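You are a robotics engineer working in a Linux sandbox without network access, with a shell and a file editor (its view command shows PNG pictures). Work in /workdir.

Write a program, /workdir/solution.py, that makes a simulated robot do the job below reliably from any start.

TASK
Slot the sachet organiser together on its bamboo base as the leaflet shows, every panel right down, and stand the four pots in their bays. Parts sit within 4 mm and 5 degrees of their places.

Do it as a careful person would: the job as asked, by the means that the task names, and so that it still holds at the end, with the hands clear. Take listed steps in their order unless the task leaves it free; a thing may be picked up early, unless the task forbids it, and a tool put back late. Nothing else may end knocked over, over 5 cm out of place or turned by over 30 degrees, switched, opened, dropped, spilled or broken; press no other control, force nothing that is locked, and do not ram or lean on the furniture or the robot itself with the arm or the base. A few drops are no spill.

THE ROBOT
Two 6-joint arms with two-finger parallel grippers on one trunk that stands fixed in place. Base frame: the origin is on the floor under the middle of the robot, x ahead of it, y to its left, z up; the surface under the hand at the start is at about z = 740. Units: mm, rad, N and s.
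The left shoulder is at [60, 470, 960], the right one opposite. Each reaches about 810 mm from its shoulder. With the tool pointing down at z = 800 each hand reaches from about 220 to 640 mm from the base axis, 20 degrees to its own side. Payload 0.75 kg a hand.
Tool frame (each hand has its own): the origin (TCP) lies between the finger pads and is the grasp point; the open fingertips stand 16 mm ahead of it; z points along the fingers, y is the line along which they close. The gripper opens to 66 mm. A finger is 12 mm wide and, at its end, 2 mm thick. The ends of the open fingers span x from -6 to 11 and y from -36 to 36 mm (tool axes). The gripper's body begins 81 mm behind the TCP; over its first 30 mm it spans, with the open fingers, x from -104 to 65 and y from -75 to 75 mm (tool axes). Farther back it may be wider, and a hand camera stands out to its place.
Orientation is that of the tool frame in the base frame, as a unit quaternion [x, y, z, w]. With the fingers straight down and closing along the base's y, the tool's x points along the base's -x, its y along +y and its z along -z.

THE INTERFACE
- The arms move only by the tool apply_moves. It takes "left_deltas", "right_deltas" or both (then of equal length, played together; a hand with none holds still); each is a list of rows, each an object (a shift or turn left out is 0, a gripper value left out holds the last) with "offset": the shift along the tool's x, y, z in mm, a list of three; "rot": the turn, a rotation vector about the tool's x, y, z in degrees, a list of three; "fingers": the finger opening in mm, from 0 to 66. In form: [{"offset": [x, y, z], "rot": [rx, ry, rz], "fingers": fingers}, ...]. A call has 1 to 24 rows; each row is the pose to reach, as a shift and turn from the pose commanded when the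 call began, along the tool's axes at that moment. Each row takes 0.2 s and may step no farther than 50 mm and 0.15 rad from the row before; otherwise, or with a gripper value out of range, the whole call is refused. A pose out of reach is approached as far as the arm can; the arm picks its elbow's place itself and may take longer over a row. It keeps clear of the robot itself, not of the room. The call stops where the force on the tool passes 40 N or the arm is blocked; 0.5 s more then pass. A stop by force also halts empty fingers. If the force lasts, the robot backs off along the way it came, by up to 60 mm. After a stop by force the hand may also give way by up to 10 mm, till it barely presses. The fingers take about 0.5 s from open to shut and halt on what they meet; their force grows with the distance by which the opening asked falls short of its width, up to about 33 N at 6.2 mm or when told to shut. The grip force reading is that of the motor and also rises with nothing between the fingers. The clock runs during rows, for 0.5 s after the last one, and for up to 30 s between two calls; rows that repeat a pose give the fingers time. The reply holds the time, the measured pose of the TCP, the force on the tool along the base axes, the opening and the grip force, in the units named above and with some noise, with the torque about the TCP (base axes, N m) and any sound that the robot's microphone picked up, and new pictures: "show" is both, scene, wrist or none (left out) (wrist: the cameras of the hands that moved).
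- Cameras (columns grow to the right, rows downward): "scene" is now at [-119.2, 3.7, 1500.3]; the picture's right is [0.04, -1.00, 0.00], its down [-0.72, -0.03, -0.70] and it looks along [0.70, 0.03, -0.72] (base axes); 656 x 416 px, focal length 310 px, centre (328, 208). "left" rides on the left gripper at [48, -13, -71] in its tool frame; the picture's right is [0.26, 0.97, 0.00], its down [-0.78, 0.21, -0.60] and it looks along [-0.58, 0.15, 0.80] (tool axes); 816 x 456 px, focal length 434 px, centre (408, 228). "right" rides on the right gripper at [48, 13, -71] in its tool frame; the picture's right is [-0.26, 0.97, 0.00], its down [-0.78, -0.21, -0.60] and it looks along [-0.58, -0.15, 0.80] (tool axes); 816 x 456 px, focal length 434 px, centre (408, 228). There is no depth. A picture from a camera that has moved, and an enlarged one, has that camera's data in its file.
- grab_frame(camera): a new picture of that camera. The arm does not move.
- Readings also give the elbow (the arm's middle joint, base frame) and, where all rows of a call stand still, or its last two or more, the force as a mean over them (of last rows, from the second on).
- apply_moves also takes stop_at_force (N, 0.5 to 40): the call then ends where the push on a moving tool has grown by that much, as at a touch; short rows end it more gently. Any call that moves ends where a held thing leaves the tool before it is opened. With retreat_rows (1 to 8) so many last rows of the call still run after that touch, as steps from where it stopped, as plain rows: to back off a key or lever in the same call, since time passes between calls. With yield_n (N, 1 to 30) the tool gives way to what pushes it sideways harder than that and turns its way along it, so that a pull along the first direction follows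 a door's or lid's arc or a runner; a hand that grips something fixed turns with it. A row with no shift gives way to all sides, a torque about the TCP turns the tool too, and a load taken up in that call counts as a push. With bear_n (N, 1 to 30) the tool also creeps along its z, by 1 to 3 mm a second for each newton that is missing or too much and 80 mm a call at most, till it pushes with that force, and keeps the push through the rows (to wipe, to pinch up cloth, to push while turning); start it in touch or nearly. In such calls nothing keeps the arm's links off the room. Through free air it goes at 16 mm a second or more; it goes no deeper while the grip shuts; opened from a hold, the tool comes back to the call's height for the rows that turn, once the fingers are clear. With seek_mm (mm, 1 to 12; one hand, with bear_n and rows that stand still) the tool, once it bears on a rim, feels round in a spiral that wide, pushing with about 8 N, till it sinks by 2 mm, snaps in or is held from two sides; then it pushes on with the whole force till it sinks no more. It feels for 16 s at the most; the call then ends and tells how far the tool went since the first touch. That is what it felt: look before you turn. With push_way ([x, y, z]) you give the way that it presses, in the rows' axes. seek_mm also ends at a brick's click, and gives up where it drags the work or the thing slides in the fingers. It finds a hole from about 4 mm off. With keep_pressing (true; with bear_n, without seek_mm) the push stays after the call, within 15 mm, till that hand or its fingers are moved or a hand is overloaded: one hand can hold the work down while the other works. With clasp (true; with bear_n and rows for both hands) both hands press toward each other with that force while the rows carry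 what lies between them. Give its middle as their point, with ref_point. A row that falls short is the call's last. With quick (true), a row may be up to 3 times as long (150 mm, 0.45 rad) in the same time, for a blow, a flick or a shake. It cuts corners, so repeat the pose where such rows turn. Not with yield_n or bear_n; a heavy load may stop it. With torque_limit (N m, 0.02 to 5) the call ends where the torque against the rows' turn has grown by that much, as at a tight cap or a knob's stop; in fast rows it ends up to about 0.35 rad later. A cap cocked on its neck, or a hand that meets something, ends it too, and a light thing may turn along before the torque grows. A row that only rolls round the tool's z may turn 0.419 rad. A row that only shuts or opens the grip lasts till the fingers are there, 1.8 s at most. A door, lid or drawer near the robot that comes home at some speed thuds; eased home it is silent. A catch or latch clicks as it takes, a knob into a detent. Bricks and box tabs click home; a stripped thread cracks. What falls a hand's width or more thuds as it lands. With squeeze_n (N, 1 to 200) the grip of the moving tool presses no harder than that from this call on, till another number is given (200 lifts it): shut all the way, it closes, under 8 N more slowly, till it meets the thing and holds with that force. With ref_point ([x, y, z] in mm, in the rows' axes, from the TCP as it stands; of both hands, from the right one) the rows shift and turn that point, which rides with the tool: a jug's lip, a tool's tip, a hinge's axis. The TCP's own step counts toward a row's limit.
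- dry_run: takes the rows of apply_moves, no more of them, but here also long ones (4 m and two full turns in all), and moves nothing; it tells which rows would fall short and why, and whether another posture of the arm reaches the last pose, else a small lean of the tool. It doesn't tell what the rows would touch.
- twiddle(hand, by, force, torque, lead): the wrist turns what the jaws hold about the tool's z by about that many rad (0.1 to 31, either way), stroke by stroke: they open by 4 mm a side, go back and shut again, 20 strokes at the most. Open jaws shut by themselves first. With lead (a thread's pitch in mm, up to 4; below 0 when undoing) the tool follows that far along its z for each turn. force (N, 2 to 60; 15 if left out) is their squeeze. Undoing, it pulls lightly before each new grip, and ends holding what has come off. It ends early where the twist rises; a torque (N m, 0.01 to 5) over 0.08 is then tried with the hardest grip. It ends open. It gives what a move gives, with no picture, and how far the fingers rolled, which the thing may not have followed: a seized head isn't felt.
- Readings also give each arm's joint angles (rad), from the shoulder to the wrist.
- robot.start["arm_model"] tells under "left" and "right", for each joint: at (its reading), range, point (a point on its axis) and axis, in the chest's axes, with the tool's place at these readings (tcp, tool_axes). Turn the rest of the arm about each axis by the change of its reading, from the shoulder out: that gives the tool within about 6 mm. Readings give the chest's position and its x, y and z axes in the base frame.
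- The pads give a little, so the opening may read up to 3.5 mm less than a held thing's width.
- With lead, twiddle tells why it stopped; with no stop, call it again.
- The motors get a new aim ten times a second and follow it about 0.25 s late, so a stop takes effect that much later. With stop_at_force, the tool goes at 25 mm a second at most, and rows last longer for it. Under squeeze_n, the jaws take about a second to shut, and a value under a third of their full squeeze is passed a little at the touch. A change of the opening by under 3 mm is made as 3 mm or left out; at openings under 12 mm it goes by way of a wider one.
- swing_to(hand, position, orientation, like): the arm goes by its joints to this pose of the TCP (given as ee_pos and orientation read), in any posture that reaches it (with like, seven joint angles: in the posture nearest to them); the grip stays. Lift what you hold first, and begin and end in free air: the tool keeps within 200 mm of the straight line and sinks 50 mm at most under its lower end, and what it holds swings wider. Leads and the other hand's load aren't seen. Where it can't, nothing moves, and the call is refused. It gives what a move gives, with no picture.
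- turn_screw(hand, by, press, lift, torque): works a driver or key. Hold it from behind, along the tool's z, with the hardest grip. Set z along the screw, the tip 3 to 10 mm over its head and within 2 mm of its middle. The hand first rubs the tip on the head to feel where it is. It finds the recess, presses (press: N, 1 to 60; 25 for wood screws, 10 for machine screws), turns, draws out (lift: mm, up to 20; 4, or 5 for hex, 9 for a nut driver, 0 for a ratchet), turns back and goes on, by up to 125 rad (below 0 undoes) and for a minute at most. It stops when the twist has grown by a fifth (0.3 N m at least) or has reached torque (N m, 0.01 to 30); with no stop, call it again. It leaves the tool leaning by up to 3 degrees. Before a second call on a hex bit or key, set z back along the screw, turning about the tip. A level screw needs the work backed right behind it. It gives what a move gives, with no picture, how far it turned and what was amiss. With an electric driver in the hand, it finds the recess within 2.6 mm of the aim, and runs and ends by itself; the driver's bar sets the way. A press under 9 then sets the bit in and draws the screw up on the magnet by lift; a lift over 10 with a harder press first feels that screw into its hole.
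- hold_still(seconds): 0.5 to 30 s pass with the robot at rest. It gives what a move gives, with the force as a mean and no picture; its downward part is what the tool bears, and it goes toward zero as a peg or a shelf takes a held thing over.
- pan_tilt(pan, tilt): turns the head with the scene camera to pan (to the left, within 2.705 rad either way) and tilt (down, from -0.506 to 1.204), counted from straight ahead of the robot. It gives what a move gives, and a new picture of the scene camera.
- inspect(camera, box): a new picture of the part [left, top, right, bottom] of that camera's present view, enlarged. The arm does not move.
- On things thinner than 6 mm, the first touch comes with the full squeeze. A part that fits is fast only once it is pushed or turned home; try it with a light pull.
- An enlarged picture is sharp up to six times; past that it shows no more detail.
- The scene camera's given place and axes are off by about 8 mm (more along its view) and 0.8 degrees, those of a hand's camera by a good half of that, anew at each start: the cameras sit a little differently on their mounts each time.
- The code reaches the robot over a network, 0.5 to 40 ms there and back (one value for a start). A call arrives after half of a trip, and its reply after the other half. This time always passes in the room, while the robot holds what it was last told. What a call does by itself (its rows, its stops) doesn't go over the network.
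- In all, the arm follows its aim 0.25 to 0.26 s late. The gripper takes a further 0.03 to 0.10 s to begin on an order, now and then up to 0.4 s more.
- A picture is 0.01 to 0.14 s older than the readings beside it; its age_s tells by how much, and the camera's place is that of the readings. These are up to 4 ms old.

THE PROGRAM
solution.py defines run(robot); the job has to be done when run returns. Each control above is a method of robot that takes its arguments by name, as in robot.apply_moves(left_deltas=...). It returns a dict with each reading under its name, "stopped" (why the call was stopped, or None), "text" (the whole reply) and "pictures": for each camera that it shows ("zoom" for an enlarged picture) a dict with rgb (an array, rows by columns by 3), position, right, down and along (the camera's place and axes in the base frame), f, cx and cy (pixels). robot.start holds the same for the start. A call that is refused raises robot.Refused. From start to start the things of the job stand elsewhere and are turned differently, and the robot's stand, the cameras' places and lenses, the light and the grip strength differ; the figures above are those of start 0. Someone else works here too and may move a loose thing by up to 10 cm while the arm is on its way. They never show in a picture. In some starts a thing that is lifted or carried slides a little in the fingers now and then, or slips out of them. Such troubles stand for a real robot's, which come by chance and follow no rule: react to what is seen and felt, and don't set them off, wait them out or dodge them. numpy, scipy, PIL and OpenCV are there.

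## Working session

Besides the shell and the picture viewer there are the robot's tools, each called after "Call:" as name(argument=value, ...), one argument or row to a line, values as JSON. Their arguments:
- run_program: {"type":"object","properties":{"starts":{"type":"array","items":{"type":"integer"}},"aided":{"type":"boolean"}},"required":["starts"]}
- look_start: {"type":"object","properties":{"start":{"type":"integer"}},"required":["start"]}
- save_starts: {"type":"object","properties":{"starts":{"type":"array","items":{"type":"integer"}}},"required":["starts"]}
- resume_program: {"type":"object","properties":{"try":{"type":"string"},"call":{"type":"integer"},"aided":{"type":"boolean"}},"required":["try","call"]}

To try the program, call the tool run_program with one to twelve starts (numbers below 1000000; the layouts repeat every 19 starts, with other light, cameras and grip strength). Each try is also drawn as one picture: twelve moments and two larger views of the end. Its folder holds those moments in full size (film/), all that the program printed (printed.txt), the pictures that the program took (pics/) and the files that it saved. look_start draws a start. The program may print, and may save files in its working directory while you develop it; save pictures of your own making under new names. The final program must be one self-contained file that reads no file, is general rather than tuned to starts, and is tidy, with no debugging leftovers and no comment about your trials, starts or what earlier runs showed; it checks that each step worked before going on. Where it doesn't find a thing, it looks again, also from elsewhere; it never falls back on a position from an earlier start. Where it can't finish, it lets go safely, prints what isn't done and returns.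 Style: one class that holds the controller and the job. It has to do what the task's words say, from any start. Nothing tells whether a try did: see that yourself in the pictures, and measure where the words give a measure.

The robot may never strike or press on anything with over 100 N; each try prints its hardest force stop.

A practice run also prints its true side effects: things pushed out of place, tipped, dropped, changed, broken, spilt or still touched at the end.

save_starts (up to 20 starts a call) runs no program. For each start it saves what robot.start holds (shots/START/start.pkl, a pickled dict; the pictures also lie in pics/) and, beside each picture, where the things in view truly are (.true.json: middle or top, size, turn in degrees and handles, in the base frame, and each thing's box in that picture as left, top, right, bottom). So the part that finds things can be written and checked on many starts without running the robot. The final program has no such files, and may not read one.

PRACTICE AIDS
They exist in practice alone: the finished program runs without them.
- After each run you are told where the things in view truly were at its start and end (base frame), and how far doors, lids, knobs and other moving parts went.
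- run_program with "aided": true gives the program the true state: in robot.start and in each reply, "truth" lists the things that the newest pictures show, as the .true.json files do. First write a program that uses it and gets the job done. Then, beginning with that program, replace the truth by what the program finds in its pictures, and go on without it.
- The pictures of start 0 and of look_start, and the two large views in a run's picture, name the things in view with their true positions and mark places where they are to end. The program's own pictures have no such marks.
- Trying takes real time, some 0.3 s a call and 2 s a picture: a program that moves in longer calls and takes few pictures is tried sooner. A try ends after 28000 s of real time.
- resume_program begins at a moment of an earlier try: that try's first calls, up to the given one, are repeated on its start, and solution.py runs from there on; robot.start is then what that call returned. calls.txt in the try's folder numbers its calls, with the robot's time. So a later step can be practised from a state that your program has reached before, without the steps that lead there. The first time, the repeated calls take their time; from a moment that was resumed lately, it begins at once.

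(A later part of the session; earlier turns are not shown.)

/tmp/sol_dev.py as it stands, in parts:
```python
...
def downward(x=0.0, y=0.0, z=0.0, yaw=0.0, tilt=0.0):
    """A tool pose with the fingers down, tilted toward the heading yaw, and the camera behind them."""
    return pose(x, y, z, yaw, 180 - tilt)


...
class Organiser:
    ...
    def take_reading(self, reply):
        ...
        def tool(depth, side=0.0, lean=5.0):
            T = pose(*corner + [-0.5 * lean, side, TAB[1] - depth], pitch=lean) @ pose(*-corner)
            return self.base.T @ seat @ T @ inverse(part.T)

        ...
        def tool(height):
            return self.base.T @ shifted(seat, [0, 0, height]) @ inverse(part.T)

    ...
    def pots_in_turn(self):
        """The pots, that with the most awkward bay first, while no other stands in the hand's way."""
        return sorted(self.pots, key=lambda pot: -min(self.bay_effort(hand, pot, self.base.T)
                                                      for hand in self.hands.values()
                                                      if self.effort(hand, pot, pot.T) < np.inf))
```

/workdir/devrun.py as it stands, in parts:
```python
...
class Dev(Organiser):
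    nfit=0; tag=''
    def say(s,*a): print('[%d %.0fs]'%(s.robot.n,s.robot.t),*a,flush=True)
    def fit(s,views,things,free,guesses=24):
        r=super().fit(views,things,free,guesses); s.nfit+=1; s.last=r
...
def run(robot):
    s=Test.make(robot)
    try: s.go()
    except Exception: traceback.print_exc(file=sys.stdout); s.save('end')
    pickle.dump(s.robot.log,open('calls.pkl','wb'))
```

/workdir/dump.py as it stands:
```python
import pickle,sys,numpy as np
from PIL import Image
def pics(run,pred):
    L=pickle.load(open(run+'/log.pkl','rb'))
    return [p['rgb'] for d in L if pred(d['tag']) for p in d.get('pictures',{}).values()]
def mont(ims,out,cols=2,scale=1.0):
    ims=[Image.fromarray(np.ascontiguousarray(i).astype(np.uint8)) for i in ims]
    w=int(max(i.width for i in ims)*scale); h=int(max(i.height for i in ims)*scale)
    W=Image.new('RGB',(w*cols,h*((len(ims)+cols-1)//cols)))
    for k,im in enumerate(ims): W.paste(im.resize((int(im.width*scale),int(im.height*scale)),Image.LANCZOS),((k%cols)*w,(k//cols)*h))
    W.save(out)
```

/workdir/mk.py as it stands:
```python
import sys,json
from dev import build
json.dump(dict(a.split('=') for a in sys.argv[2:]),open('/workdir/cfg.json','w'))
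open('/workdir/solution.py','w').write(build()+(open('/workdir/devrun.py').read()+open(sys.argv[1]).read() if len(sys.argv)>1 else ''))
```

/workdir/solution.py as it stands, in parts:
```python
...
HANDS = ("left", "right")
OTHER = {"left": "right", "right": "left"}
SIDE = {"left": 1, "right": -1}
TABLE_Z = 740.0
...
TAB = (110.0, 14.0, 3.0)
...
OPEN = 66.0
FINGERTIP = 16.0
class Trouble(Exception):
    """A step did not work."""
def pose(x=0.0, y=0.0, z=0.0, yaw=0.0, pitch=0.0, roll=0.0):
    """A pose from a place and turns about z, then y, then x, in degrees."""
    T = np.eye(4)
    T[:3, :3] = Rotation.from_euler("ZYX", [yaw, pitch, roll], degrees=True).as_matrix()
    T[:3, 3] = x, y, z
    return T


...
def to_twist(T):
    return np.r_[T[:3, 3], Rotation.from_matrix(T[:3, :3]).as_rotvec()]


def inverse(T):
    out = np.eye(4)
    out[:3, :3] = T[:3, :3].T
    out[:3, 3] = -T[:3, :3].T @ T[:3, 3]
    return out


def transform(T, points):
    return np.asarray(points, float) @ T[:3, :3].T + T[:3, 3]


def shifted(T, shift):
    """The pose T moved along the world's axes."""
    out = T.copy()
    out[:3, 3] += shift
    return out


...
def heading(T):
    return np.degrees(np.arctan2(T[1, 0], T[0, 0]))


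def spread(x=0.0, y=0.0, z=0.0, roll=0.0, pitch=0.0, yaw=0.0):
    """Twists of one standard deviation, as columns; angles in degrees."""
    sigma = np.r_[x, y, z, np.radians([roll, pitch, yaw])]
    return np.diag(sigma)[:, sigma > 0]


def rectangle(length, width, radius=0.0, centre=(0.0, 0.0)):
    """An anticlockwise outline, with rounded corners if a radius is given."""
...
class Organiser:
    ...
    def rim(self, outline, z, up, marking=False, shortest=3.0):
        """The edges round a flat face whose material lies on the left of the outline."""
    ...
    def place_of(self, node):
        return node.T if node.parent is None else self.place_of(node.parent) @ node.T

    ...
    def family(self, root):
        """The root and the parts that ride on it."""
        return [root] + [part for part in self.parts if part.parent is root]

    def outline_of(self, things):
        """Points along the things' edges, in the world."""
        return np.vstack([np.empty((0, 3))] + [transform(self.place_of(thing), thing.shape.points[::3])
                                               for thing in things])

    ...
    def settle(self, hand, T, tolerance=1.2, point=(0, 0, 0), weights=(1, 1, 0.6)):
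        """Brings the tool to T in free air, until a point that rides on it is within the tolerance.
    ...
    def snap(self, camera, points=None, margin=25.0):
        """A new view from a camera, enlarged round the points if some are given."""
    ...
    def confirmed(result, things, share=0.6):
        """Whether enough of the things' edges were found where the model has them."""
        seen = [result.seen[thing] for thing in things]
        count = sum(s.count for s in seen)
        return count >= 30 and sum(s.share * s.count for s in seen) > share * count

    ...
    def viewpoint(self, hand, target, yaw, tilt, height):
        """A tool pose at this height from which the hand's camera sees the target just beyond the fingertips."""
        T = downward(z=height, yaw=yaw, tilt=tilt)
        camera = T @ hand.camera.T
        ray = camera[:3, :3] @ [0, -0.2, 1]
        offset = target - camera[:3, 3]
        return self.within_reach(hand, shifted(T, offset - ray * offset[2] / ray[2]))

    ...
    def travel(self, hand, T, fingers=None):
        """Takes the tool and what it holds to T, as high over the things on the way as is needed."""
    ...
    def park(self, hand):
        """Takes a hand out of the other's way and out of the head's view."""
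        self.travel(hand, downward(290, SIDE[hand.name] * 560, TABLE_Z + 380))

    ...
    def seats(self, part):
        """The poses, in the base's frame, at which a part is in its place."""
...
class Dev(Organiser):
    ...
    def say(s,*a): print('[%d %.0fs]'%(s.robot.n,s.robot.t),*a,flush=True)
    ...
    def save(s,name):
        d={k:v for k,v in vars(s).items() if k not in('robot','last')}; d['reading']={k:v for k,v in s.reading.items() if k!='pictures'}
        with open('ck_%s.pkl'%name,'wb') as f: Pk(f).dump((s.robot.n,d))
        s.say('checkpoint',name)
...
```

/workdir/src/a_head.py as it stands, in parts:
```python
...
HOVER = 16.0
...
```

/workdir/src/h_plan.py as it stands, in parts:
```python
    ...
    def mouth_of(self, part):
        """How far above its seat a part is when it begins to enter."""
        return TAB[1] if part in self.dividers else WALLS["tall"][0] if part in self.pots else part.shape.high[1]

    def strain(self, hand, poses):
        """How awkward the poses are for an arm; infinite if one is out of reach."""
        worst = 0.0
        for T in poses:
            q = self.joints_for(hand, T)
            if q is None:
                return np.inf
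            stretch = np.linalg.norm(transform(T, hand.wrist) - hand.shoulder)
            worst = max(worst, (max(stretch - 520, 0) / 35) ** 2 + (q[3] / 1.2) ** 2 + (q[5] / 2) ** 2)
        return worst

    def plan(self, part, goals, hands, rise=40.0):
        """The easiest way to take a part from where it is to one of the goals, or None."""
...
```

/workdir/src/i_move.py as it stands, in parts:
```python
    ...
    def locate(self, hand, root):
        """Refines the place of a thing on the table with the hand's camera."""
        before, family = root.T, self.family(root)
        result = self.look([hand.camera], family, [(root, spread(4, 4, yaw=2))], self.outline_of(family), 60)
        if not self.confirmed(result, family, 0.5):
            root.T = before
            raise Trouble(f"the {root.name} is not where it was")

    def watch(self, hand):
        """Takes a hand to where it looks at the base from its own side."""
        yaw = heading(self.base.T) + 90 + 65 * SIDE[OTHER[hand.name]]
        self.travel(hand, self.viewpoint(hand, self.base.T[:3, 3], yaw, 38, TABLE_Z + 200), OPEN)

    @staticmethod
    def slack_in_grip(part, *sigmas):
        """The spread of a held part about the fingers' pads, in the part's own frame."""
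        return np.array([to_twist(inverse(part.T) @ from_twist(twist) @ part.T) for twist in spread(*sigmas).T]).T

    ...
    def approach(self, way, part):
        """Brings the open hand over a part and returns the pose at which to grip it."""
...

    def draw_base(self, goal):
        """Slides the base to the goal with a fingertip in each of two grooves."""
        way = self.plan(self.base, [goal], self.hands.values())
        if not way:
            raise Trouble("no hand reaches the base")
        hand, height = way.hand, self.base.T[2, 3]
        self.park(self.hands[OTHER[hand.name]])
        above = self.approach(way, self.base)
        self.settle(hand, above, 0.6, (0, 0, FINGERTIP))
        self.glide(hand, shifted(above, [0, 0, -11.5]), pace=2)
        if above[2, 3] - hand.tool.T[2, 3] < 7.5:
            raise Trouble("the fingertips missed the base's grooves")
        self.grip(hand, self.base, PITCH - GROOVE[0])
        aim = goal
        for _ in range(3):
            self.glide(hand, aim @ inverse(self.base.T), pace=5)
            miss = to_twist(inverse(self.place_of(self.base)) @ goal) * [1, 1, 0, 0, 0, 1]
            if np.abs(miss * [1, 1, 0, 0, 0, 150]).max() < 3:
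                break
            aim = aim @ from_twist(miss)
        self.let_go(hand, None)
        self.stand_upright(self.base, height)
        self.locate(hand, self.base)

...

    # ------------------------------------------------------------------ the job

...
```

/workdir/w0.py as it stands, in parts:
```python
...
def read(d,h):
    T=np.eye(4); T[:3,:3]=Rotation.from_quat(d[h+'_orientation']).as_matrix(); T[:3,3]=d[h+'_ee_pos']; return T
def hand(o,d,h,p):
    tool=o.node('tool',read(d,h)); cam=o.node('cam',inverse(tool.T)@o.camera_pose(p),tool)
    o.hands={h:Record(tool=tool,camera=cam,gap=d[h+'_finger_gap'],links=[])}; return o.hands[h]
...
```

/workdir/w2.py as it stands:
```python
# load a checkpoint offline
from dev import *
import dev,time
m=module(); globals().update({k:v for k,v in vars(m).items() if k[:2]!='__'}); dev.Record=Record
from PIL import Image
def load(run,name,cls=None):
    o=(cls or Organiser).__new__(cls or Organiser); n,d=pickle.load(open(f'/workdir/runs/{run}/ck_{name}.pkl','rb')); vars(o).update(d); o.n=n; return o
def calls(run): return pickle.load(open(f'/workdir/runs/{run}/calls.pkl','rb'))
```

View /workdir/pics/m1.png

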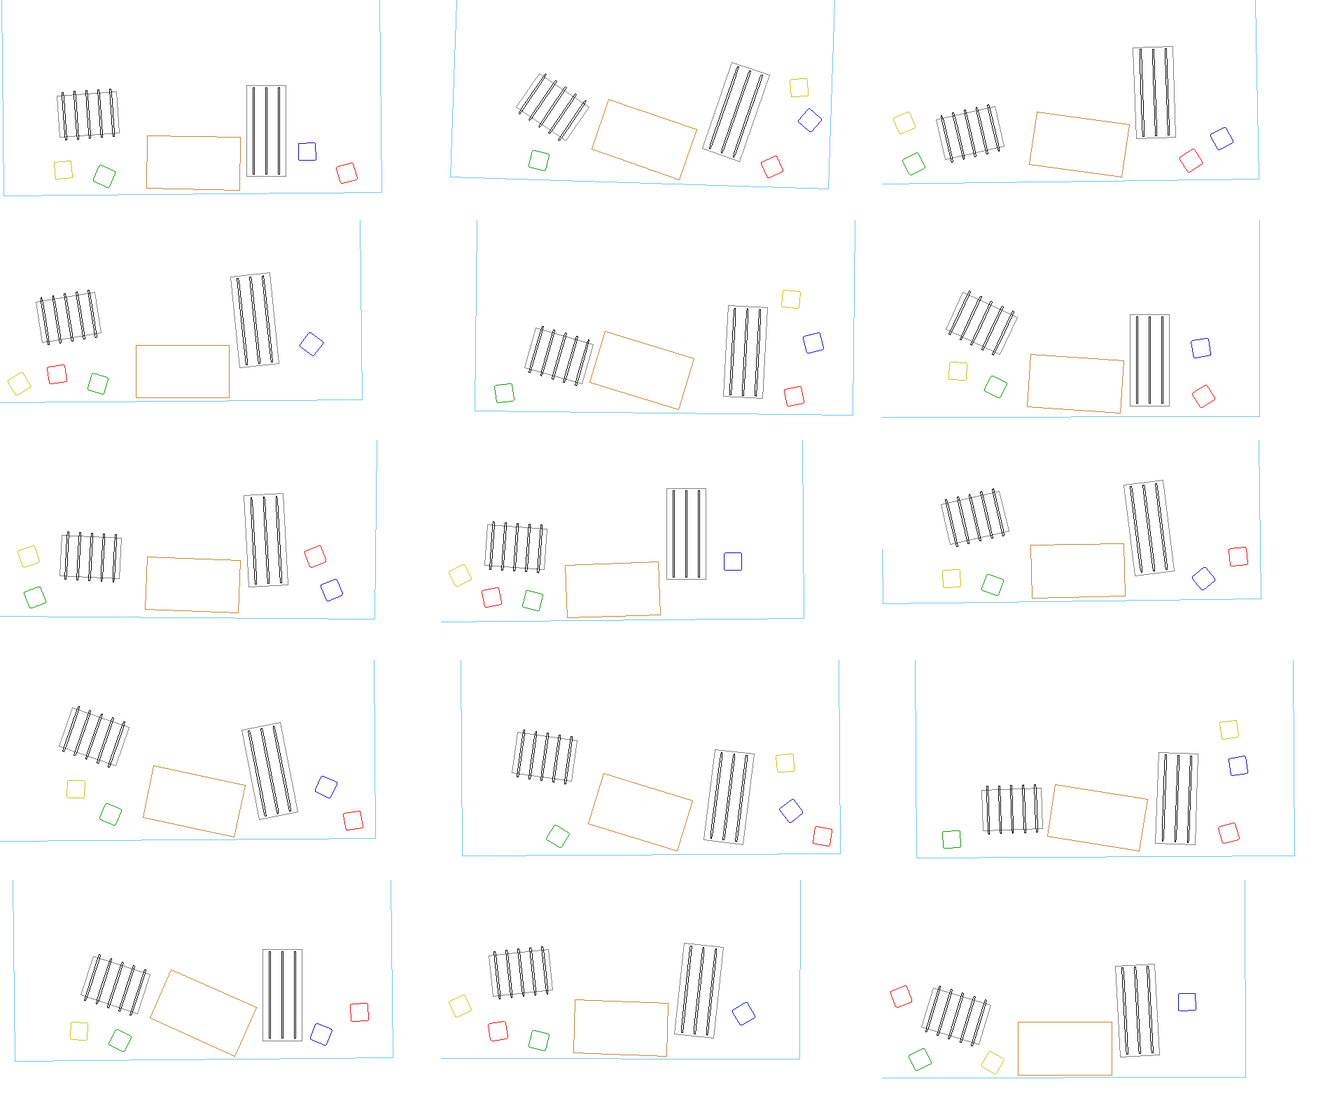

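```bash
cd /workdir; cat > x3.py <<'EOF'
def tw(T): return to_twist(T)*[1,1,1,573,573,573]
class Test(Dev):
    def look(s,cameras,things,free,points,guesses=24):
        s.tag='look'; b=[n.T for n,_ in free]; hs=[h for h in s.hands.values() if h.camera in cameras]; tb=[h.tool.T for h in hs]
        r=super().look(cameras,things,free,points,guesses); s.tag=''
        s.say('look',*['%s %s'%(n.name[:6],tw(inverse(T)@n.T).round(1)) for (n,_),T in zip(free,b)],*['%s %s'%(h.name[0],tw(inverse(T)@h.tool.T).round(1)) for h,T in zip(hs,tb)],'|',' '.join('%.2f/%d'%(v.share,v.count) for v in r.seen.values())); return r
    def grip(s,hand,part,w):
        try: super().grip(hand,part,w)
        finally: s.say('grip',hand.name,part.name,hand.gap,s.reading[hand.name+'_grasp_force'])
    def offset_from(s,seat,part,point=(0,0,0)):
        r=super().offset_from(seat,part,point); s.say('  offset',r,[s.reading[h+'_contact_force'] for h in HANDS if s.hands[h].held]); return r
    def let_go(s,hand,parent):
        p=hand.held
        if parent is s.base: s.say('  end',min((tw(inverse(s.base.T@x)@s.place_of(p)) for x in s.seats(p)),key=np.linalg.norm),s.reading[hand.name+'_contact_force'])
        super().let_go(hand,parent)
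    def true_rel(s):
        s.snap(s.head); T=s.robot.truth; b=[t for t in T if t['name']=='organiser base']
        if not b: return s.say('no base in truth')
        B=pose(*b[0]['centre'][:2],758,b[0]['yaw']); out=[]
        for t in T:
            p=transform(inverse(B),t['centre'])
            if abs(p[0])<150 and abs(p[1])<90 and t is not b[0]: out.append('%s%s y%d t%s'%(t['name'][:3],p.round(),(t['yaw']-b[0]['yaw']+45)%90-45,t.get('tilt')))
        s.say('TRUTH',*out)
    def go(s):
        st=vars(s).setdefault('stage',[])
        def step(name,f,*a):
            if name not in st: f(*a); st.append(name); s.save(name)
        step('prepared',s.prepare); step('arranged',s.arrange)
        for k,p in enumerate(s.dividers+s.walls): step('p%d'%k,s.put_in,p); s.true_rel()
        for p in s.pots_in_turn(): step(p.name.split()[0],s.put_in,p); s.true_rel()
        for h in s.hands.values(): s.park(h)
        s.true_rel()
EOF
python3 mk.py x3.py; python3 -c "import ast;ast.parse(open('solution.py').read())"
```

```text
(no output)
```

Call:
run_program(
  starts=[0,1],
  aided=true,
)

```text
start 0: the program ran to its end; ended at 451 s after 259 calls; force stops 0; side effects: none; picture: runs/014_start0/film.png
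truly, at the start (base frame, mm): organiser base middle [453.0, 147.0, 749.0], turned -83.0 degrees; organiser divider middle [483.0, 497.0, 800.0], turned -86.0 degrees; organiser divider middle [485.0, 459.0, 800.0], turned -86.0 degrees; organiser divider middle [487.0, 421.0, 800.0], turned -86.0 degrees; organiser divider middle [490.0, 383.0, 800.0], turned -86.0 degrees; organiser divider middle [492.0, 345.0, 800.0], turned -86.0 degrees; notched organiser wall middle [435.0, -105.0, 767.0], turned 0.0 degrees; low organiser wall middle [435.0, -185.0, 778.0], turned 0.0 degrees; tall organiser wall middle [435.0, -145.0, 790.0], turned 0.0 degrees; yellow sugar pot middle [476.0, -358.0, 799.0], turned 63.0 degrees; green tea pot middle [301.0, 203.0, 799.0], turned -95.0 degrees; blue coffee pot middle [368.0, -274.0, 799.0], turned 91.0 degrees; red straw pot middle [298.0, -32.0, 799.0], turned -17.0 degrees; wall holder middle [435.0, -145.0, 748.0], turned -90.0 degrees; divider holder middle [487.0, 421.0, 749.0], turned -86.0 degrees; leaflet middle [727.0, 16.0, 873.0], turned -93.0 degrees
truly, at the end (base frame, mm): organiser base middle [330.0, 85.0, 749.0], turned -91.0 degrees; organiser divider middle [327.0, -39.0, 800.0], turned -91.0 degrees; organiser divider middle [329.0, 23.0, 800.0], turned -91.0 degrees; organiser divider middle [330.0, 85.0, 800.0], turned -91.0 degrees; organiser divider middle [330.0, 147.0, 800.0], turned -91.0 degrees; organiser divider middle [332.0, 209.0, 800.0], turned -91.0 degrees; notched organiser wall middle [435.0, -105.0, 767.0], turned 0.0 degrees; low organiser wall middle [435.0, -185.0, 778.0], turned 0.0 degrees; tall organiser wall middle [435.0, -145.0, 790.0], turned 0.0 degrees; yellow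 sugar pot middle [309.0, 501.0, 799.0], turned -173.0 degrees; green tea pot middle [288.0, 371.0, 799.0], turned -113.0 degrees; blue coffee pot middle [368.0, -274.0, 799.0], turned 91.0 degrees; red straw pot middle [292.0, -398.0, 799.0], turned -73.0 degrees; wall holder middle [435.0, -145.0, 748.0], turned -90.0 degrees; leaflet middle [727.0, 16.0, 873.0], turned -93.0 degrees
] y0 t0 org[-124.   -0.   42.] y0 t0
[214 370s] look divide [-0.2 -0.   0.   0.   0.   0.3] l [ 0.3 -0.   0.9  0.4 -3.4 -0.1] | 1.00/49 0.54/111 0.96/113
[217 375s] grip left divider 3.1 33.0
[223 385s] look base [0.  0.  0.  0.  0.  0.6] divide [ 0.3 -0.1 -0.1  1.  -4.1  1.7] l [-0.1 -0.4  0.2 -0.1  0.5  0.2] r [ 0.3  1.1  0.6 -0.7  1.5 -0.6] | 0.92/1061 0.67/187 0.92/272 0.70/292 0.78/343
[229 397s]   offset [-1.6  0.3  6.7] [[1.2, -0.9, 1.5]]
[230 402s]   end [ 0.7 -1.6  0.1 -4.  -3.7 -1.5] [-0.7, 0.6, 12.0]
[233 407s] checkpoint p3
[234 407s] TRUTH org[62.  0. 42.] y0 t0 org[ 0.  0. 42.] y0 t0 org[-62.  -1.  42.] y0 t0 org[-124.   -0.   42.] y0 t0
[236 411s] look divide [-0.2 -4.9  0.   0.   0.   1.9] l [-1.  -0.  -1.1 -1.1 -0.5  0.4] | 0.00/0 0.76/98
[244 422s] grip left divider 2.9 32.8
[250 433s] look base [ 0.1 -0.   0.   0.   0.  -0.5] divide [ 5.  -0.   2.8  0.7  0.9  1.1] l [ 0.3 -0.5 -0.2 -0.3 -2.3 -0.8] r [ 0.7  1.3  1.4 -0.1  0.5 -0.8] | 0.87/630 0.81/74 0.84/122 0.81/226 0.72/273 0.87/237
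[254 441s]   offset [-2.4  0.5  7.8] [[0.0, 2.5, 2.1]]
[255 446s]   end [ 0.9  0.   0.6 -2.9 -6.7  0.1] [-2.4, 6.6, 9.3]
[258 451s] checkpoint p4
[259 451s] TRUTH org[124.  -1.  42.] y0 t0 org[62.  0. 42.] y0 t0 org[ 0.  0. 42.] y0 t0 org[-62.  -1.  42.] y0 t0 org[-124.   -0.   42.] y0 t0
Traceback (most recent call last):
  File "solution.py", line 1334, in run
    try: s.go()
         ~~~~^^
  File "solution.py", line 1365, in go
    for k,p in enumerate(s.dividers+s.walls): step('p%d'%k,s.put_in,p); s.true_rel()
                                              ~~~~^^^^^^^^^^^^^^^^^^^^
  File "solution.py", line 1363, in step
    if name not in st: f(*a); st.append(name); s.save(name)
                       ~^^^^
  File "solution.py", line 1251, in put_in
    self.watch(self.hands[OTHER[hand.name]])
    ~~~~~~~~~~^^^^^^^^^^^^^^^^^^^^^^^^^^^^^^
  File "solution.py", line 1100, in watch
    self.travel(hand, self.viewpoint(hand, self.base.T[:3, 3], yaw, 38, TABLE_Z + 200), OPEN)
    ~~~~~~~~~~~^^^^^^^^^^^^^^^^^^^^^^^^^^^^^^^^^^^^^^^^^^^^^^^^^^^^^^^^^^^^^^^^^^^^^^^^^^^^^^
  File "solution.py", line 928, in travel
    start, goal = self.tool_at(hand, hand.aim), self.reachable(hand, T)
                                                ~~~~~~~~~~~~~~^^^^^^^^^
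  File "solution.py", line 662, in reachable
    raise Trouble(f"the {hand.name} hand cannot reach {T[:3, 3].round()}")
<run_path>.Trouble: the left hand cannot reach [162. 364. 940.]
[259 451s] checkpoint end

start 1: the program ran to its end; ended at 230 s after 136 calls; force stops 0; side effects: sc base is still touched; picture: runs/014_start1/film.png
truly, at the start (base frame, mm): organiser base middle [477.0, 36.0, 749.0], turned -89.0 degrees; organiser divider middle [552.0, 411.0, 800.0], turned -124.0 degrees; organiser divider middle [531.0, 379.0, 800.0], turned -124.0 degrees; organiser divider middle [510.0, 347.0, 800.0], turned -124.0 degrees; organiser divider middle [489.0, 316.0, 800.0], turned -124.0 degrees; organiser divider middle [467.0, 284.0, 800.0], turned -124.0 degrees; notched organiser wall middle [508.0, -197.0, 767.0], turned -19.0 degrees; low organiser wall middle [483.0, -273.0, 778.0], turned -19.0 degrees; tall organiser wall middle [495.0, -235.0, 790.0], turned -19.0 degrees; yellow sugar pot middle [572.0, -436.0, 799.0], turned 94.0 degrees; green tea pot middle [335.0, 173.0, 799.0], turned 0.0 degrees; blue coffee pot middle [468.0, -470.0, 799.0], turned 48.0 degrees; red straw pot middle [334.0, 8.0, 799.0], turned 128.0 degrees; wall holder middle [495.0, -235.0, 748.0], turned -109.0 degrees; divider holder middle [510.0, 347.0, 749.0], turned -124.0 degrees
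truly, at the end (base frame, mm): organiser base middle [477.0, 36.0, 749.0], turned -89.0 degrees; organiser divider middle [552.0, 411.0, 800.0], turned -124.0 degrees; organiser divider middle [531.0, 379.0, 800.0], turned -124.0 degrees; organiser divider middle [510.0, 347.0, 800.0], turned -124.0 degrees; organiser divider middle [489.0, 316.0, 800.0], turned -124.0 degrees; organiser divider middle [467.0, 284.0, 800.0], turned -124.0 degrees; notched organiser wall middle [508.0, -197.0, 767.0], turned -19.0 degrees; low organiser wall middle [483.0, -273.0, 778.0], turned -19.0 degrees; tall organiser wall middle [495.0, -235.0, 790.0], turned -19.0 degrees; yellow sugar pot middle [400.0, 518.0, 799.0], turned -173.0 degrees; green tea pot middle [345.0, 396.0, 799.0], turned -15.0 degrees; blue coffee pot middle [468.0, -470.0, 799.0], turned 48.0 degrees; red straw pot middle [345.0, -354.0, 799.0], turned 113.0 degrees; divider holder middle [510.0, 347.0, 749.0], turned -124.0 degrees; wall holder middle [495.0, -235.0, 748.0], turned -109.0 degrees; leaflet middle [792.0, -13.0, 873.0], turned -87.0 degrees
[57 77s] checkpoint prepared
[59 83s] look red po [ 0.  -0.4  0.   0.   0.   1.2] r [-0.1  0.  -0.8 -0.5 -1.5  0.1] | 1.00/89
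[71 98s] grip right red pot 54.2 29.1
[78 114s] look red po [ 0.6  0.3  0.   0.   0.  -0.4] r [ 0.2 -0.   0.8  0.2 -2.1 -0. ] | 1.00/93
[81 121s] look green  [ 0.2 -0.1  0.   0.   0.   1.2] l [ 0.   0.  -0.3  0.5 -1.4  0. ] | 1.00/98
[84 126s] grip left green pot 54.2 28.8
[91 141s] look green  [ 0.2 -0.4  0.   0.   0.  -1.3] l [ 0.   0.  -0.4  0.2 -1.9 -0. ] | 0.99/101
[94 147s] look yellow [  0.1   2.    0.    0.    0.  -12.4] r [ 0.  -0.1  0.1 -0.1 -1.3 -0.2] | 1.00/90
[99 155s] grip right yellow pot 54.2 29.4
[107 173s] look yellow [0.2 0.1 0.  0.  0.  4.3] r [-0.1 -0.  -0.5 -0.5 -1.5  0.1] | 0.96/95
[110 183s] look yellow [-0.1  0.6  0.   0.   0.  -0.9] l [-0.1  0.  -0.5  0.2 -1.2 -0.1] | 0.99/88
[115 191s] grip left yellow pot 54.2 29.4
[123 210s] look yellow [0.1 0.  0.  0.  0.  0.6] l [-0.  -0.  -0.1  0.5 -1.2 -0.1] | 1.00/95
[125 214s] look base [-0.5 -0.4  0.   0.   0.  -0.7] l [-0.  -0.  -0.5 -1.4 -1.4  0. ] | 1.00/474
Traceback (most recent call last):
  File "solution.py", line 1334, in run
    try: s.go()
         ~~~~^^
  File "solution.py", line 1364, in go
    step('prepared',s.prepare); step('arranged',s.arrange)
                                ~~~~^^^^^^^^^^^^^^^^^^^^^^
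  File "solution.py", line 1363, in step
    if name not in st: f(*a); st.append(name); s.save(name)
                       ~^^^^
  File "solution.py", line 1282, in arrange
    self.draw_base(goal)
    ~~~~~~~~~~~~~~^^^^^^
  File "solution.py", line 1181, in draw_base
    raise Trouble("the fingertips missed the base's grooves")
<run_path>.Trouble: the fingertips missed the base's grooves
[136 230s] checkpoint end
```

```bash
cd /workdir; grep -v look runs/014_start0/printed.txt | head -42 | cut -c1-150; ls runs/014_start0/ov | head -50 | tr '\n' ' '; python3 - <<'EOF'
from w2 import *
for run,lo,hi in (('014_start1',126,137),):
    o=load(run,'end'); C=calls(run); H=o.left
    for c in C[lo:hi]:
        if 'left_ee_pos' not in c[3]: continue
        o.take_reading(c[3]); T=inverse(o.base.T)@H.tool.T@pose(z=16)
        print(c[0],c[1],len(c[2].get('left_deltas',[])),T[:3,3],to_twist(inverse(pose(yaw=90)@downward())@T)[3:]*57.3,H.gap,c[3]['left_contact_force'])
EOF
```

```text
[57 79s] checkpoint prepared
[63 89s] grip left green pot 54.1 33.4
[77 116s] grip right red pot 54.1 32.6
[91 144s] grip right yellow pot 54.1 33.0
[105 177s] grip left yellow pot 54.1 33.1
[124 214s] grip left base 57.2 33.4
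[131 227s] checkpoint arranged
[140 243s] grip left divider 2.9 33.3
[154 264s]   offset [-3.5  0.6  7.1] [[-1.3, 1.6, 1.3]]
[155 269s]   end [ 1.8 -1.8  0.4 -3.  -6.  -3. ] [-4.4, 3.6, 18.3]
[158 274s] checkpoint p0
[159 274s] TRUTH org[-124.   -0.   42.] y0 t0
[166 285s] grip left divider 2.9 32.9
[179 308s]   offset [-1.7 -0.5  8.4] [[1.6, 0.4, 1.7]]
[180 313s]   end [ 0.3 -1.5  0.4 -2.5 -4.9 -1.1] [-3.7, 2.7, 15.9]
[183 318s] checkpoint p1
[184 318s] TRUTH org[-62.  -1.  42.] y0 t0 org[-124.   -0.   42.] y0 t0
[191 329s] grip left divider 2.9 32.8
[207 356s]   offset [-4.4  0.1  6.1] [[1.0, -0.5, 1.4]]
[208 361s]   end [ 0.8 -1.   0.4 -3.1 -2.4 -0.8] [-1.3, 3.6, 13.6]
[211 366s] checkpoint p2
[212 366s] TRUTH org[ 0.  0. 42.] y0 t0 org[-62.  -1.  42.] y0 t0 org[-124.   -0.   42.] y0 t0
[217 375s] grip left divider 3.1 33.0
[229 397s]   offset [-1.6  0.3  6.7] [[1.2, -0.9, 1.5]]
[230 402s]   end [ 0.7 -1.6  0.1 -4.  -3.7 -1.5] [-0.7, 0.6, 12.0]
[233 407s] checkpoint p3
[234 407s] TRUTH org[62.  0. 42.] y0 t0 org[ 0.  0. 42.] y0 t0 org[-62.  -1.  42.] y0 t0 org[-124.   -0.   42.] y0 t0
[244 422s] grip left divider 2.9 32.8
[254 441s]   offset [-2.4  0.5  7.8] [[0.0, 2.5, 2.1]]
[255 446s]   end [ 0.9  0.   0.6 -2.9 -6.7  0.1] [-2.4, 6.6, 9.3]
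[258 451s] checkpoint p4
[259 451s] TRUTH org[124.  -1.  42.] y0 t0 org[62.  0. 42.] y0 t0 org[ 0.  0. 42.] y0 t0 org[-62.  -1.  42.] y0 t0 org[-124.   -0.   42.] y0 t0
Traceback (most recent call last):
  File "solution.py", line 1334, in run
    try: s.go()
         ~~~~^^
  File "solution.py", line 1365, in go
    for k,p in enumerate(s.dividers+s.walls): step('p%d'%k,s.put_in,p); s.true_rel()
                                              ~~~~^^^^^^^^^^^^^^^^^^^^
  File "solution.py", line 1363, in step
    if name not in st: f(*a); st.append(name); s.save(name)
                       ~^^^^
0059_044_look_left.jpg 0070_045_look_left.jpg 0073_046_look_right.jpg 0085_047_look_right.jpg 0087_048_look_right.jpg 0099_049_look_right.jpg 0102_050_look_left.jpg 0113_051_look_left.jpg 0115_052_look_left.jpg 0131_053_look_left.jpg 0134_054_look_left.jpg 0145_055_look_left.jpg 0145_055_look_right.jpg 0145_055_look_scene.jpg 0161_056_look_left.jpg 0171_057_look_left.jpg 0171_057_look_right.jpg 0171_057_look_scene.jpg 0186_058_look_left.jpg 0197_059_look_left.jpg 0197_059_look_right.jpg 0197_059_look_scene.jpg 0214_060_look_left.jpg 0223_061_look_left.jpg 0223_061_look_right.jpg 0223_061_look_scene.jpg 0236_062_look_left.jpg 0250_063_look_left.jpg 0250_063_look_right.jpg 0250_063_look_scene.jpg 127 apply_moves 3 [-31.62 -38.1   46.52] [ 0.32 -0.24 -0.1 ] 60.1 [-1.8, 1.4, 0.0]
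128 apply_moves 3 [-29.7  -41.09  46.87] [ 0.13 -0.15  0.3 ] 60.1 [-3.3, 5.5, 0.5]
129 apply_moves 3 [-33.02 -38.95  47.39] [-0.16  0.21 -0.14] 60.1 [-7.7, 7.3, 0.7]
130 apply_moves 3 [-30.98 -40.41  47.26] [-0.03  0.08  0.12] 60.1 [3.4, -1.6, -1.0]
131 apply_moves 10 [-30.35 -41.96   5.75] [0.   0.05 0.29] 60.1 [1.6, -1.3, 2.6]
132 apply_moves 3 [-30.37 -40.08   3.96] [-0.1   0.05  0.2 ] 60.1 [-6.9, 8.2, 1.3]
133 apply_moves 6 [-31.62 -41.2    4.1 ] [-0.   -0.05  0.2 ] 60.1 [8.6, -9.2, -3.4]
134 apply_moves 3 [-30.86 -40.31   6.08] [-0.02  0.02  0.15] 60.1 [-7.1, 8.5, 1.5]
135 apply_moves 6 [-30.67 -40.01   4.69] [-0.05  0.05  0.14] 60.1 [-7.3, 7.6, 0.3]
136 apply_moves 8 [-29.8  -39.12  -0.08] [ 0.36 -0.29 -0.  ] 59.9 [2.0, -1.1, 11.0]
```

View /workdir/runs/014_start0/film.png

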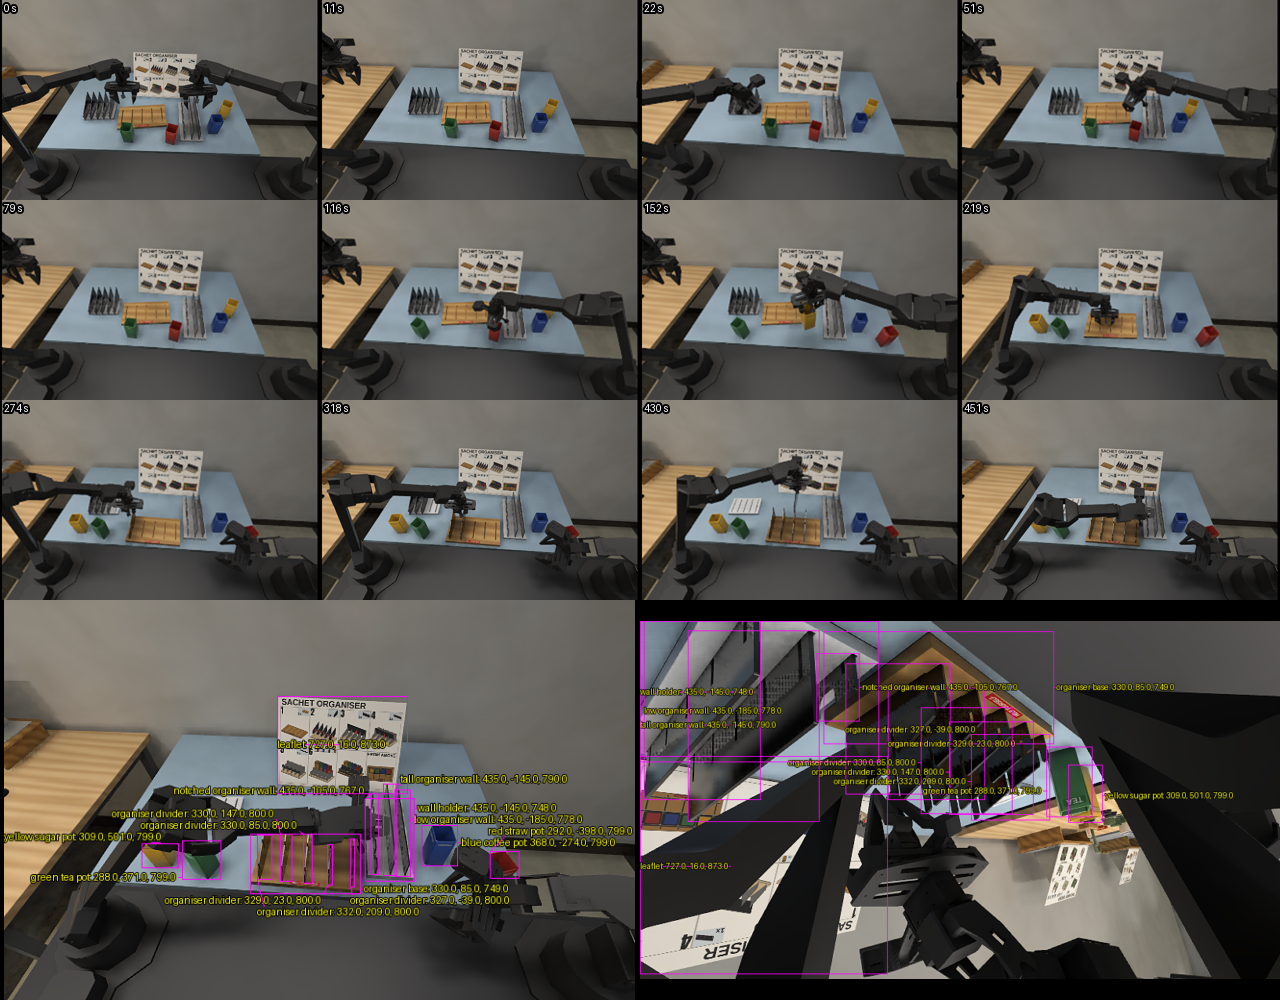

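```bash
cd /workdir; cat > ovm.py <<'EOF'
import sys,glob,numpy as np
from dump import mont
from PIL import Image
run=sys.argv[1]; fs=[f for p in sys.argv[2].split(',') for f in sorted(glob.glob(f'/workdir/runs/{run}/ov/{p}*'))]
print([f.split('/')[-1] for f in fs])
mont([np.array(Image.open(f)) for f in fs],'/workdir/pics/m1.png',int(sys.argv[3]) if len(sys.argv)>3 else 2,float(sys.argv[4]) if len(sys.argv)>4 else 0.8)
EOF
python3 ovm.py 014_start0 0223,0236,0214,0250_063_look_left 2 0.9; grep look runs/014_start0/printed.txt | tail -10 | cut -c1-220
```

```text
['0223_061_look_left.jpg', '0223_061_look_right.jpg', '0223_061_look_scene.jpg', '0236_062_look_left.jpg', '0214_060_look_left.jpg', '0250_063_look_left.jpg']
[134 234s] look divide [-0.   0.2  0.   0.   0.  -0.1] l [ 0.2 -0.   0.8 -0.6 -3.2  0.1] | 1.00/30 0.57/112 0.95/114 0.92/88 0.92/100 0.98/44
[145 248s] look base [0.6 0.  0.  0.  0.  0.7] divide [ 0.4  0.  -0.2  0.6 -2.7  0.8] l [-0.1  0.2 -0.3  2.1  0.5  0.7] r [ 0.7  0.6  0.1 -1.5  1.3 -0. ] | 1.00/1107 0.85/352
[161 277s] look divide [-0.1 -0.   0.   0.   0.   0.6] l [ 0.2 -0.   0.7 -0.2 -2.3  0.1] | 0.93/42 0.58/108 0.94/107 0.99/90 0.95/97
[171 293s] look base [ 0.  -0.   0.   0.   0.  -0.9] divide [ 0.   0.   0.8  0.8  1.6 -0.1] l [ 0.7 -0.6 -0.  -1.  -4.7 -0. ] r [ 0.4  1.   0.  -0.7  1.3 -0. ] | 0.96/1177 0.84/234 0.79/339
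[186 322s] look divide [ 0.4  0.1  0.   0.   0.  -1. ] l [ 0.2  0.   0.7  0.8 -2.3 -0.2] | 0.98/48 0.50/108 0.92/112 0.97/91
[197 338s] look base [ 0.  -0.   0.   0.   0.   0.2] divide [-0.2 -0.   0.8  1.6 -0.8  0.3] l [-0.  -0.3  0.6 -2.4 -1.8 -1.6] r [ 0.4  0.5  0.6 -1.1  1.3 -0.3] | 0.94/1206 0.85/282 0.75/264 0.77/337
[214 370s] look divide [-0.2 -0.   0.   0.   0.   0.3] l [ 0.3 -0.   0.9  0.4 -3.4 -0.1] | 1.00/49 0.54/111 0.96/113
[223 385s] look base [0.  0.  0.  0.  0.  0.6] divide [ 0.3 -0.1 -0.1  1.  -4.1  1.7] l [-0.1 -0.4  0.2 -0.1  0.5  0.2] r [ 0.3  1.1  0.6 -0.7  1.5 -0.6] | 0.92/1061 0.67/187 0.92/272 0.70/292 0.78/343
[236 411s] look divide [-0.2 -4.9  0.   0.   0.   1.9] l [-1.  -0.  -1.1 -1.1 -0.5  0.4] | 0.00/0 0.76/98
[250 433s] look base [ 0.1 -0.   0.   0.   0.  -0.5] divide [ 5.  -0.   2.8  0.7  0.9  1.1] l [ 0.3 -0.5 -0.2 -0.3 -2.3 -0.8] r [ 0.7  1.3  1.4 -0.1  0.5 -0.8] | 0.87/630 0.81/74 0.84/122 0.81/226 0.72/273 0.87/237
```

View /workdir/pics/m1.png

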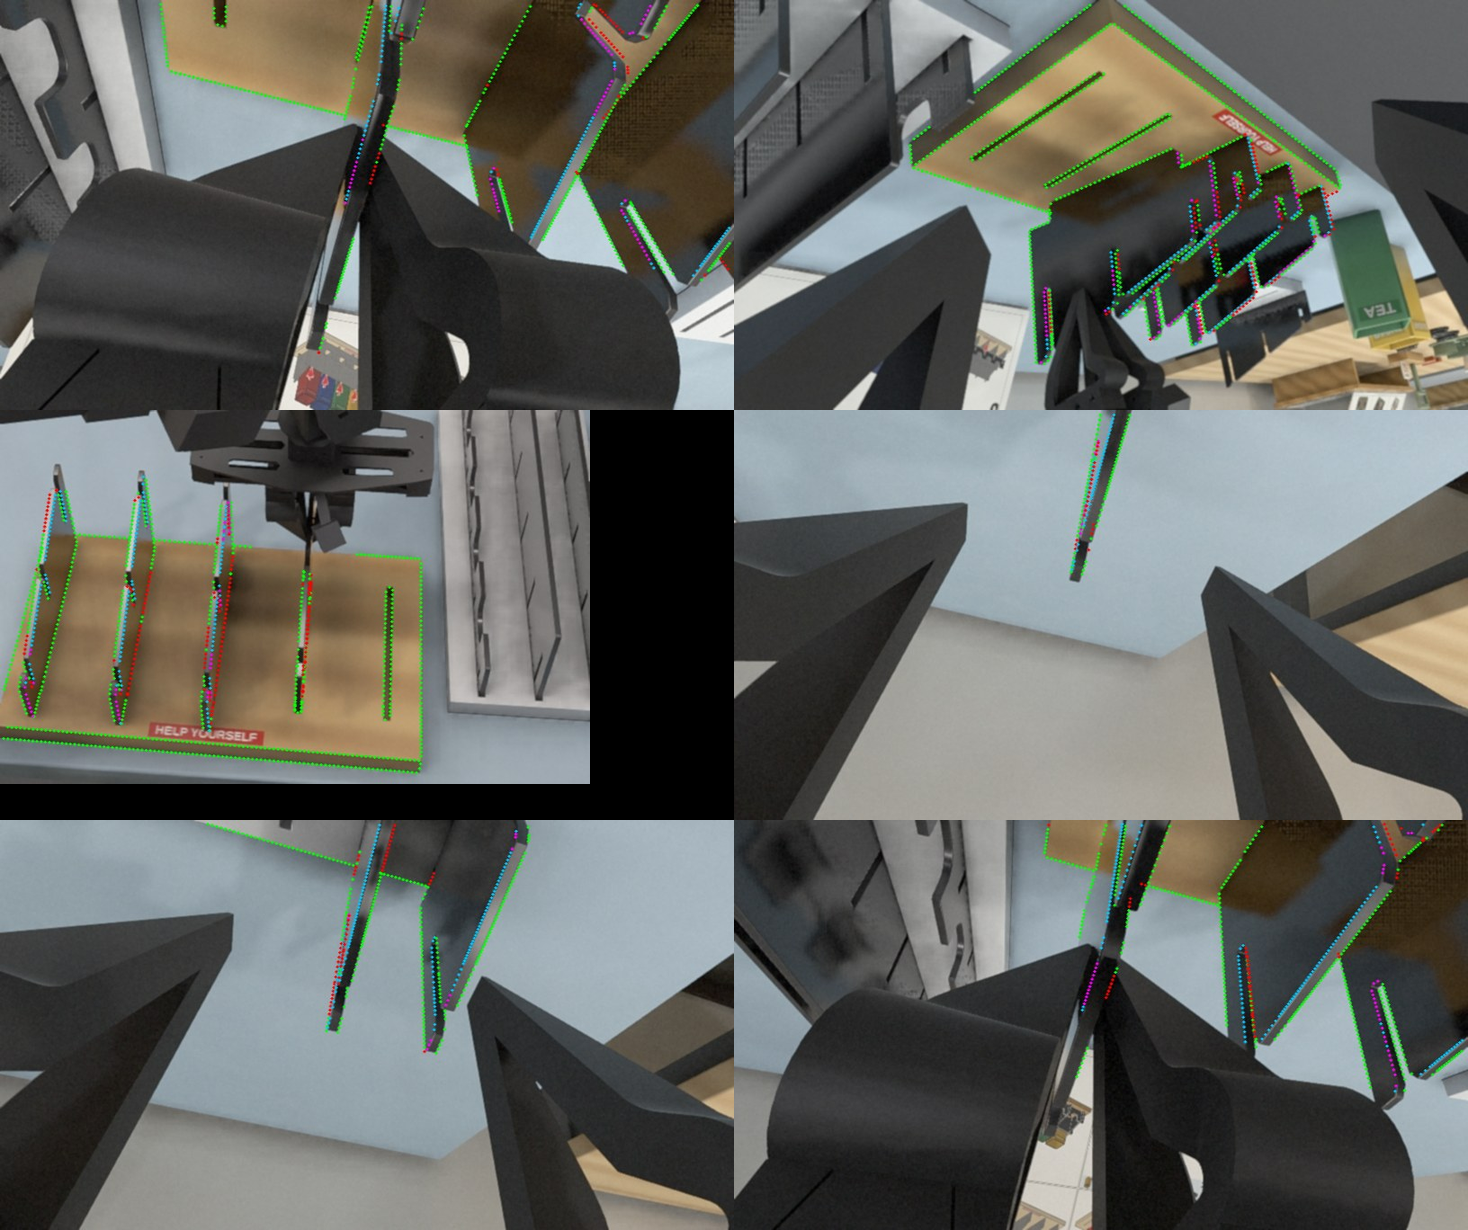

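```bash
cd /workdir; python3 - <<'EOF'
s=open('src/h_plan.py').read()
s=s.replace("""            worst = max(worst, (max(stretch - 520, 0) / 35) ** 2 + (q[3] / 1.2) ** 2 + (q[5] / 2) ** 2)
""","""            worst = max(worst, (max(stretch - 520, 250 - stretch, 0) / 35) ** 2 + (q[3] / 1.2) ** 2 + (q[5] / 2) ** 2)
""")
open('src/h_plan.py','w').write(s)
s=open('src/i_move.py').read()
s=s.replace("""        result = self.look([hand.camera], family, [(root, spread(4, 4, yaw=2))], self.outline_of(family), 60)
""","""        result = self.look([hand.camera, self.head], family, [(root, spread(4, 4, yaw=2))], self.outline_of(family), 60)
""")
s=s.replace("""        yaw = heading(self.base.T) + 90 + 65 * SIDE[OTHER[hand.name]]
        self.travel(hand, self.viewpoint(hand, self.base.T[:3, 3], yaw, 38, TABLE_Z + 200), OPEN)
""","""        yaws = heading(self.base.T) + 90 - SIDE[hand.name] * np.arange(65, 115, 5)
        poses = [self.viewpoint(hand, self.base.T[:3, 3], yaw, 38, TABLE_Z + 200) for yaw in yaws]
        costs = [self.strain(hand, [T]) + k / 4 for k, T in enumerate(poses)]
        self.travel(hand, poses[np.argmin(costs)], OPEN)
""")
s=s.replace("""        above = self.approach(way, self.base)
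        self.settle(hand, above, 0.6, (0, 0, FINGERTIP))
        self.glide(hand, shifted(above, [0, 0, -11.5]), pace=2)
        if above[2, 3] - hand.tool.T[2, 3] < 7.5:
            raise Trouble("the fingertips missed the base's grooves")
""","""        self.feel_for_groove(hand, shifted(self.approach(way, self.base), [0, 0, -5]), (0, 0, FINGERTIP))
""")
s=s.replace("""    def draw_base(self, goal):""","""    def feel_for_groove(self, hand, entry, point):
        \"\"\"Dips a point that rides on the tool into a groove, a little to either side if it meets the rim.

        At the pose entry the point is in the groove's mouth. Returns the sideways shift at which it went in.
        \"\"\"
        across = entry[:3, 1]
        for side in (0, 0.8, -0.8, 0, 1.6, -1.6):
            above = shifted(entry, side * across + [0, 0, 3.5])
            self.glide(hand, above, pace=3)
            self.settle(hand, above, 0.6, point, (1, 1, 0.3))
            self.glide(hand, shifted(entry, side * across - [0, 0, 6.5]), pace=1.2)
            offset = transform(hand.tool.T, point) - transform(entry, point)
            if offset[2] < -2.8:
                return offset @ across * across
        self.glide(hand, shifted(entry, [0, 0, HOVER]), pace=3)
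        raise Trouble(f"the {hand.name} hand does not find the groove")

    def draw_base(self, goal):""")
a=s.index("    def offset_from("); b=s.index("    # ------------------------------------------------------------------ the job")
s=s[:a]+'''    def misfit(self, part, seat):
        """How far a part's corners lie from where they belong: the most upward, and the most sideways."""
        corners = part.shape.corners
        offsets = transform(inverse(self.base.T @ seat) @ self.place_of(part), corners) - corners
        return offsets[:, 2].max(), np.linalg.norm(offsets[:, :2], axis=1).max()

    def sight(self, hand, part, seat):
        """Measures how the held part lies in the fingers and over the base."""
        cameras = [hand.camera, self.hands[OTHER[hand.name]].camera, self.head]
        things = self.family(self.base) + [part]
        free = [(self.base, spread(2, 2, yaw=1)), (part, self.slack_in_grip(part, 2.5, 0.3, 2.5, 0.5, 2, 0.4))]
        points = np.vstack([self.outline_of([part]), transform(self.base.T @ seat, rectangle(150, 130) @ np.eye(2, 3))])
        result = self.look(cameras, things, free, points, 60)
        if not self.confirmed(result, [self.base]):
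            raise Trouble("the base is not where it was")
        if not self.confirmed(result, [part], 0.5):
            raise Trouble(f"the {part.name} is not seen in the hand")

    def slot_divider(self, hand, part, seat):
        """Puts the tab's rear corner in its groove and then lowers the rest."""
        corner = np.array([TAB[0] / 2 - TAB[2], 0, -TAB[1]])

        def tool(depth, lean=5.0):
            T = pose(*corner + [-0.5 * lean, 0, TAB[1] - depth], pitch=lean) @ pose(*-corner)
            return self.base.T @ seat @ T @ inverse(part.T)

        self.travel(hand, tool(-HOVER))
        self.sight(hand, part, seat)
        side = self.feel_for_groove(hand, tool(0), transform(part.T, corner))
        self.glide(hand, *[shifted(T, side) for T in (tool(7), tool(8, 0), tool(TAB[1] + 6, 0))], pace=2)

    def lower_in(self, hand, part, seat):
        """Lowers a wall or a pot straight into its place."""
        def tool(height):
            return self.base.T @ shifted(seat, [0, 0, height]) @ inverse(part.T)

        mouth = self.mouth_of(part)
        self.travel(hand, tool(mouth + HOVER))
        self.sight(hand, part, seat)
        self.glide(hand, tool(mouth + 6), pace=3)
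        self.settle(hand, tool(mouth + 6), 0.8, part.T[:3, 3], (1, 1, 0.3))
        self.glide(hand, tool(-5), pace=4)

    def put_in(self, part):
        goals = [self.base.T @ seat for seat in self.seats(part)]
        way = self.plan(part, goals, self.hands.values(), self.mouth_of(part) + HOVER)
        if not way:
            raise Trouble(f"no hand can take the {part.name} to its place")
        hand, seat = way.hand, inverse(self.base.T) @ way.goal
        self.watch(self.hands[OTHER[hand.name]])
        self.take(way, part)
        for _ in range(4):
            (self.slot_divider if part in self.dividers else self.lower_in)(hand, part, seat)
            self.sight(hand, part, seat)
            height, aside = self.misfit(part, seat)
            if height < 2.5:
                break
            self.glide(hand, shifted(hand.tool.T, [0, 0, max(self.mouth_of(part) + HOVER - height, 10)]), pace=4)
        else:
            raise Trouble(f"the {part.name} does not go down")
        self.let_go(hand, self.base)
        part.T = seat

'''+s[b:]
open('src/i_move.py','w').write(s)
s=open('devrun.py').read()
s=s.replace("""    def say(s,*a): print('[%d %.0fs]'%(s.robot.n,s.robot.t),*a,flush=True)""","""    def say(s,*a):
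        with open('log.txt','a') as f: print('[%d %.0fs]'%(s.robot.n,s.robot.t),*a,file=f)""")
s=s.replace("""    except Exception: traceback.print_exc(file=sys.stdout); s.save('end')""","""    except Exception as e:
        s.say(traceback.format_exc()); s.save('end'); print('EXC',repr(e),'after',getattr(s,'stage',[''])[-1:])""")
open('devrun.py','w').write(s)
s=open('x3.py').read()
a=s.index("    def offset_from"); b=s.index("    def true_rel")
s=s[:a]+'''    def misfit(s,part,seat):
        r=super().misfit(part,seat); s.say('  misfit',part.name,np.array(r),tw(inverse(s.base.T@seat)@s.place_of(part)),[s.reading[h+'_contact_force'] for h in HANDS if s.hands[h].held]); return r
    def feel_for_groove(s,hand,entry,point):
        s.feel=(entry,point)
        try: return super().feel_for_groove(hand,entry,point)
        finally: s.feel=None
    def glide(s,hand,*poses,pace=8.0,fingers=None):
        super().glide(hand,*poses,pace=pace,fingers=fingers)
        if getattr(s,'feel',None) and pace<2:
            e,p=s.feel; d=transform(hand.tool.T,p)-transform(e,p); s.say('  peck side %.1f z %.1f'%(d@e[:3,1],d[2]),s.reading[hand.name+'_contact_force'])
    def take(s,way,part):
        s.say('TAKE',part.name,way.hand.name,'tilt %.0f'%np.degrees(np.arccos(-way.hold[2,2])),'x %.0f'%(way.hold@pose(z=16))[0,3],'cost %.1f'%way.cost); super().take(way,part)
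'''+s[b:]
open('x3.py','w').write(s)
EOF
python3 mk.py x3.py; python3 -c "import ast;ast.parse(open('solution.py').read())"
```

```text
(no output)
```

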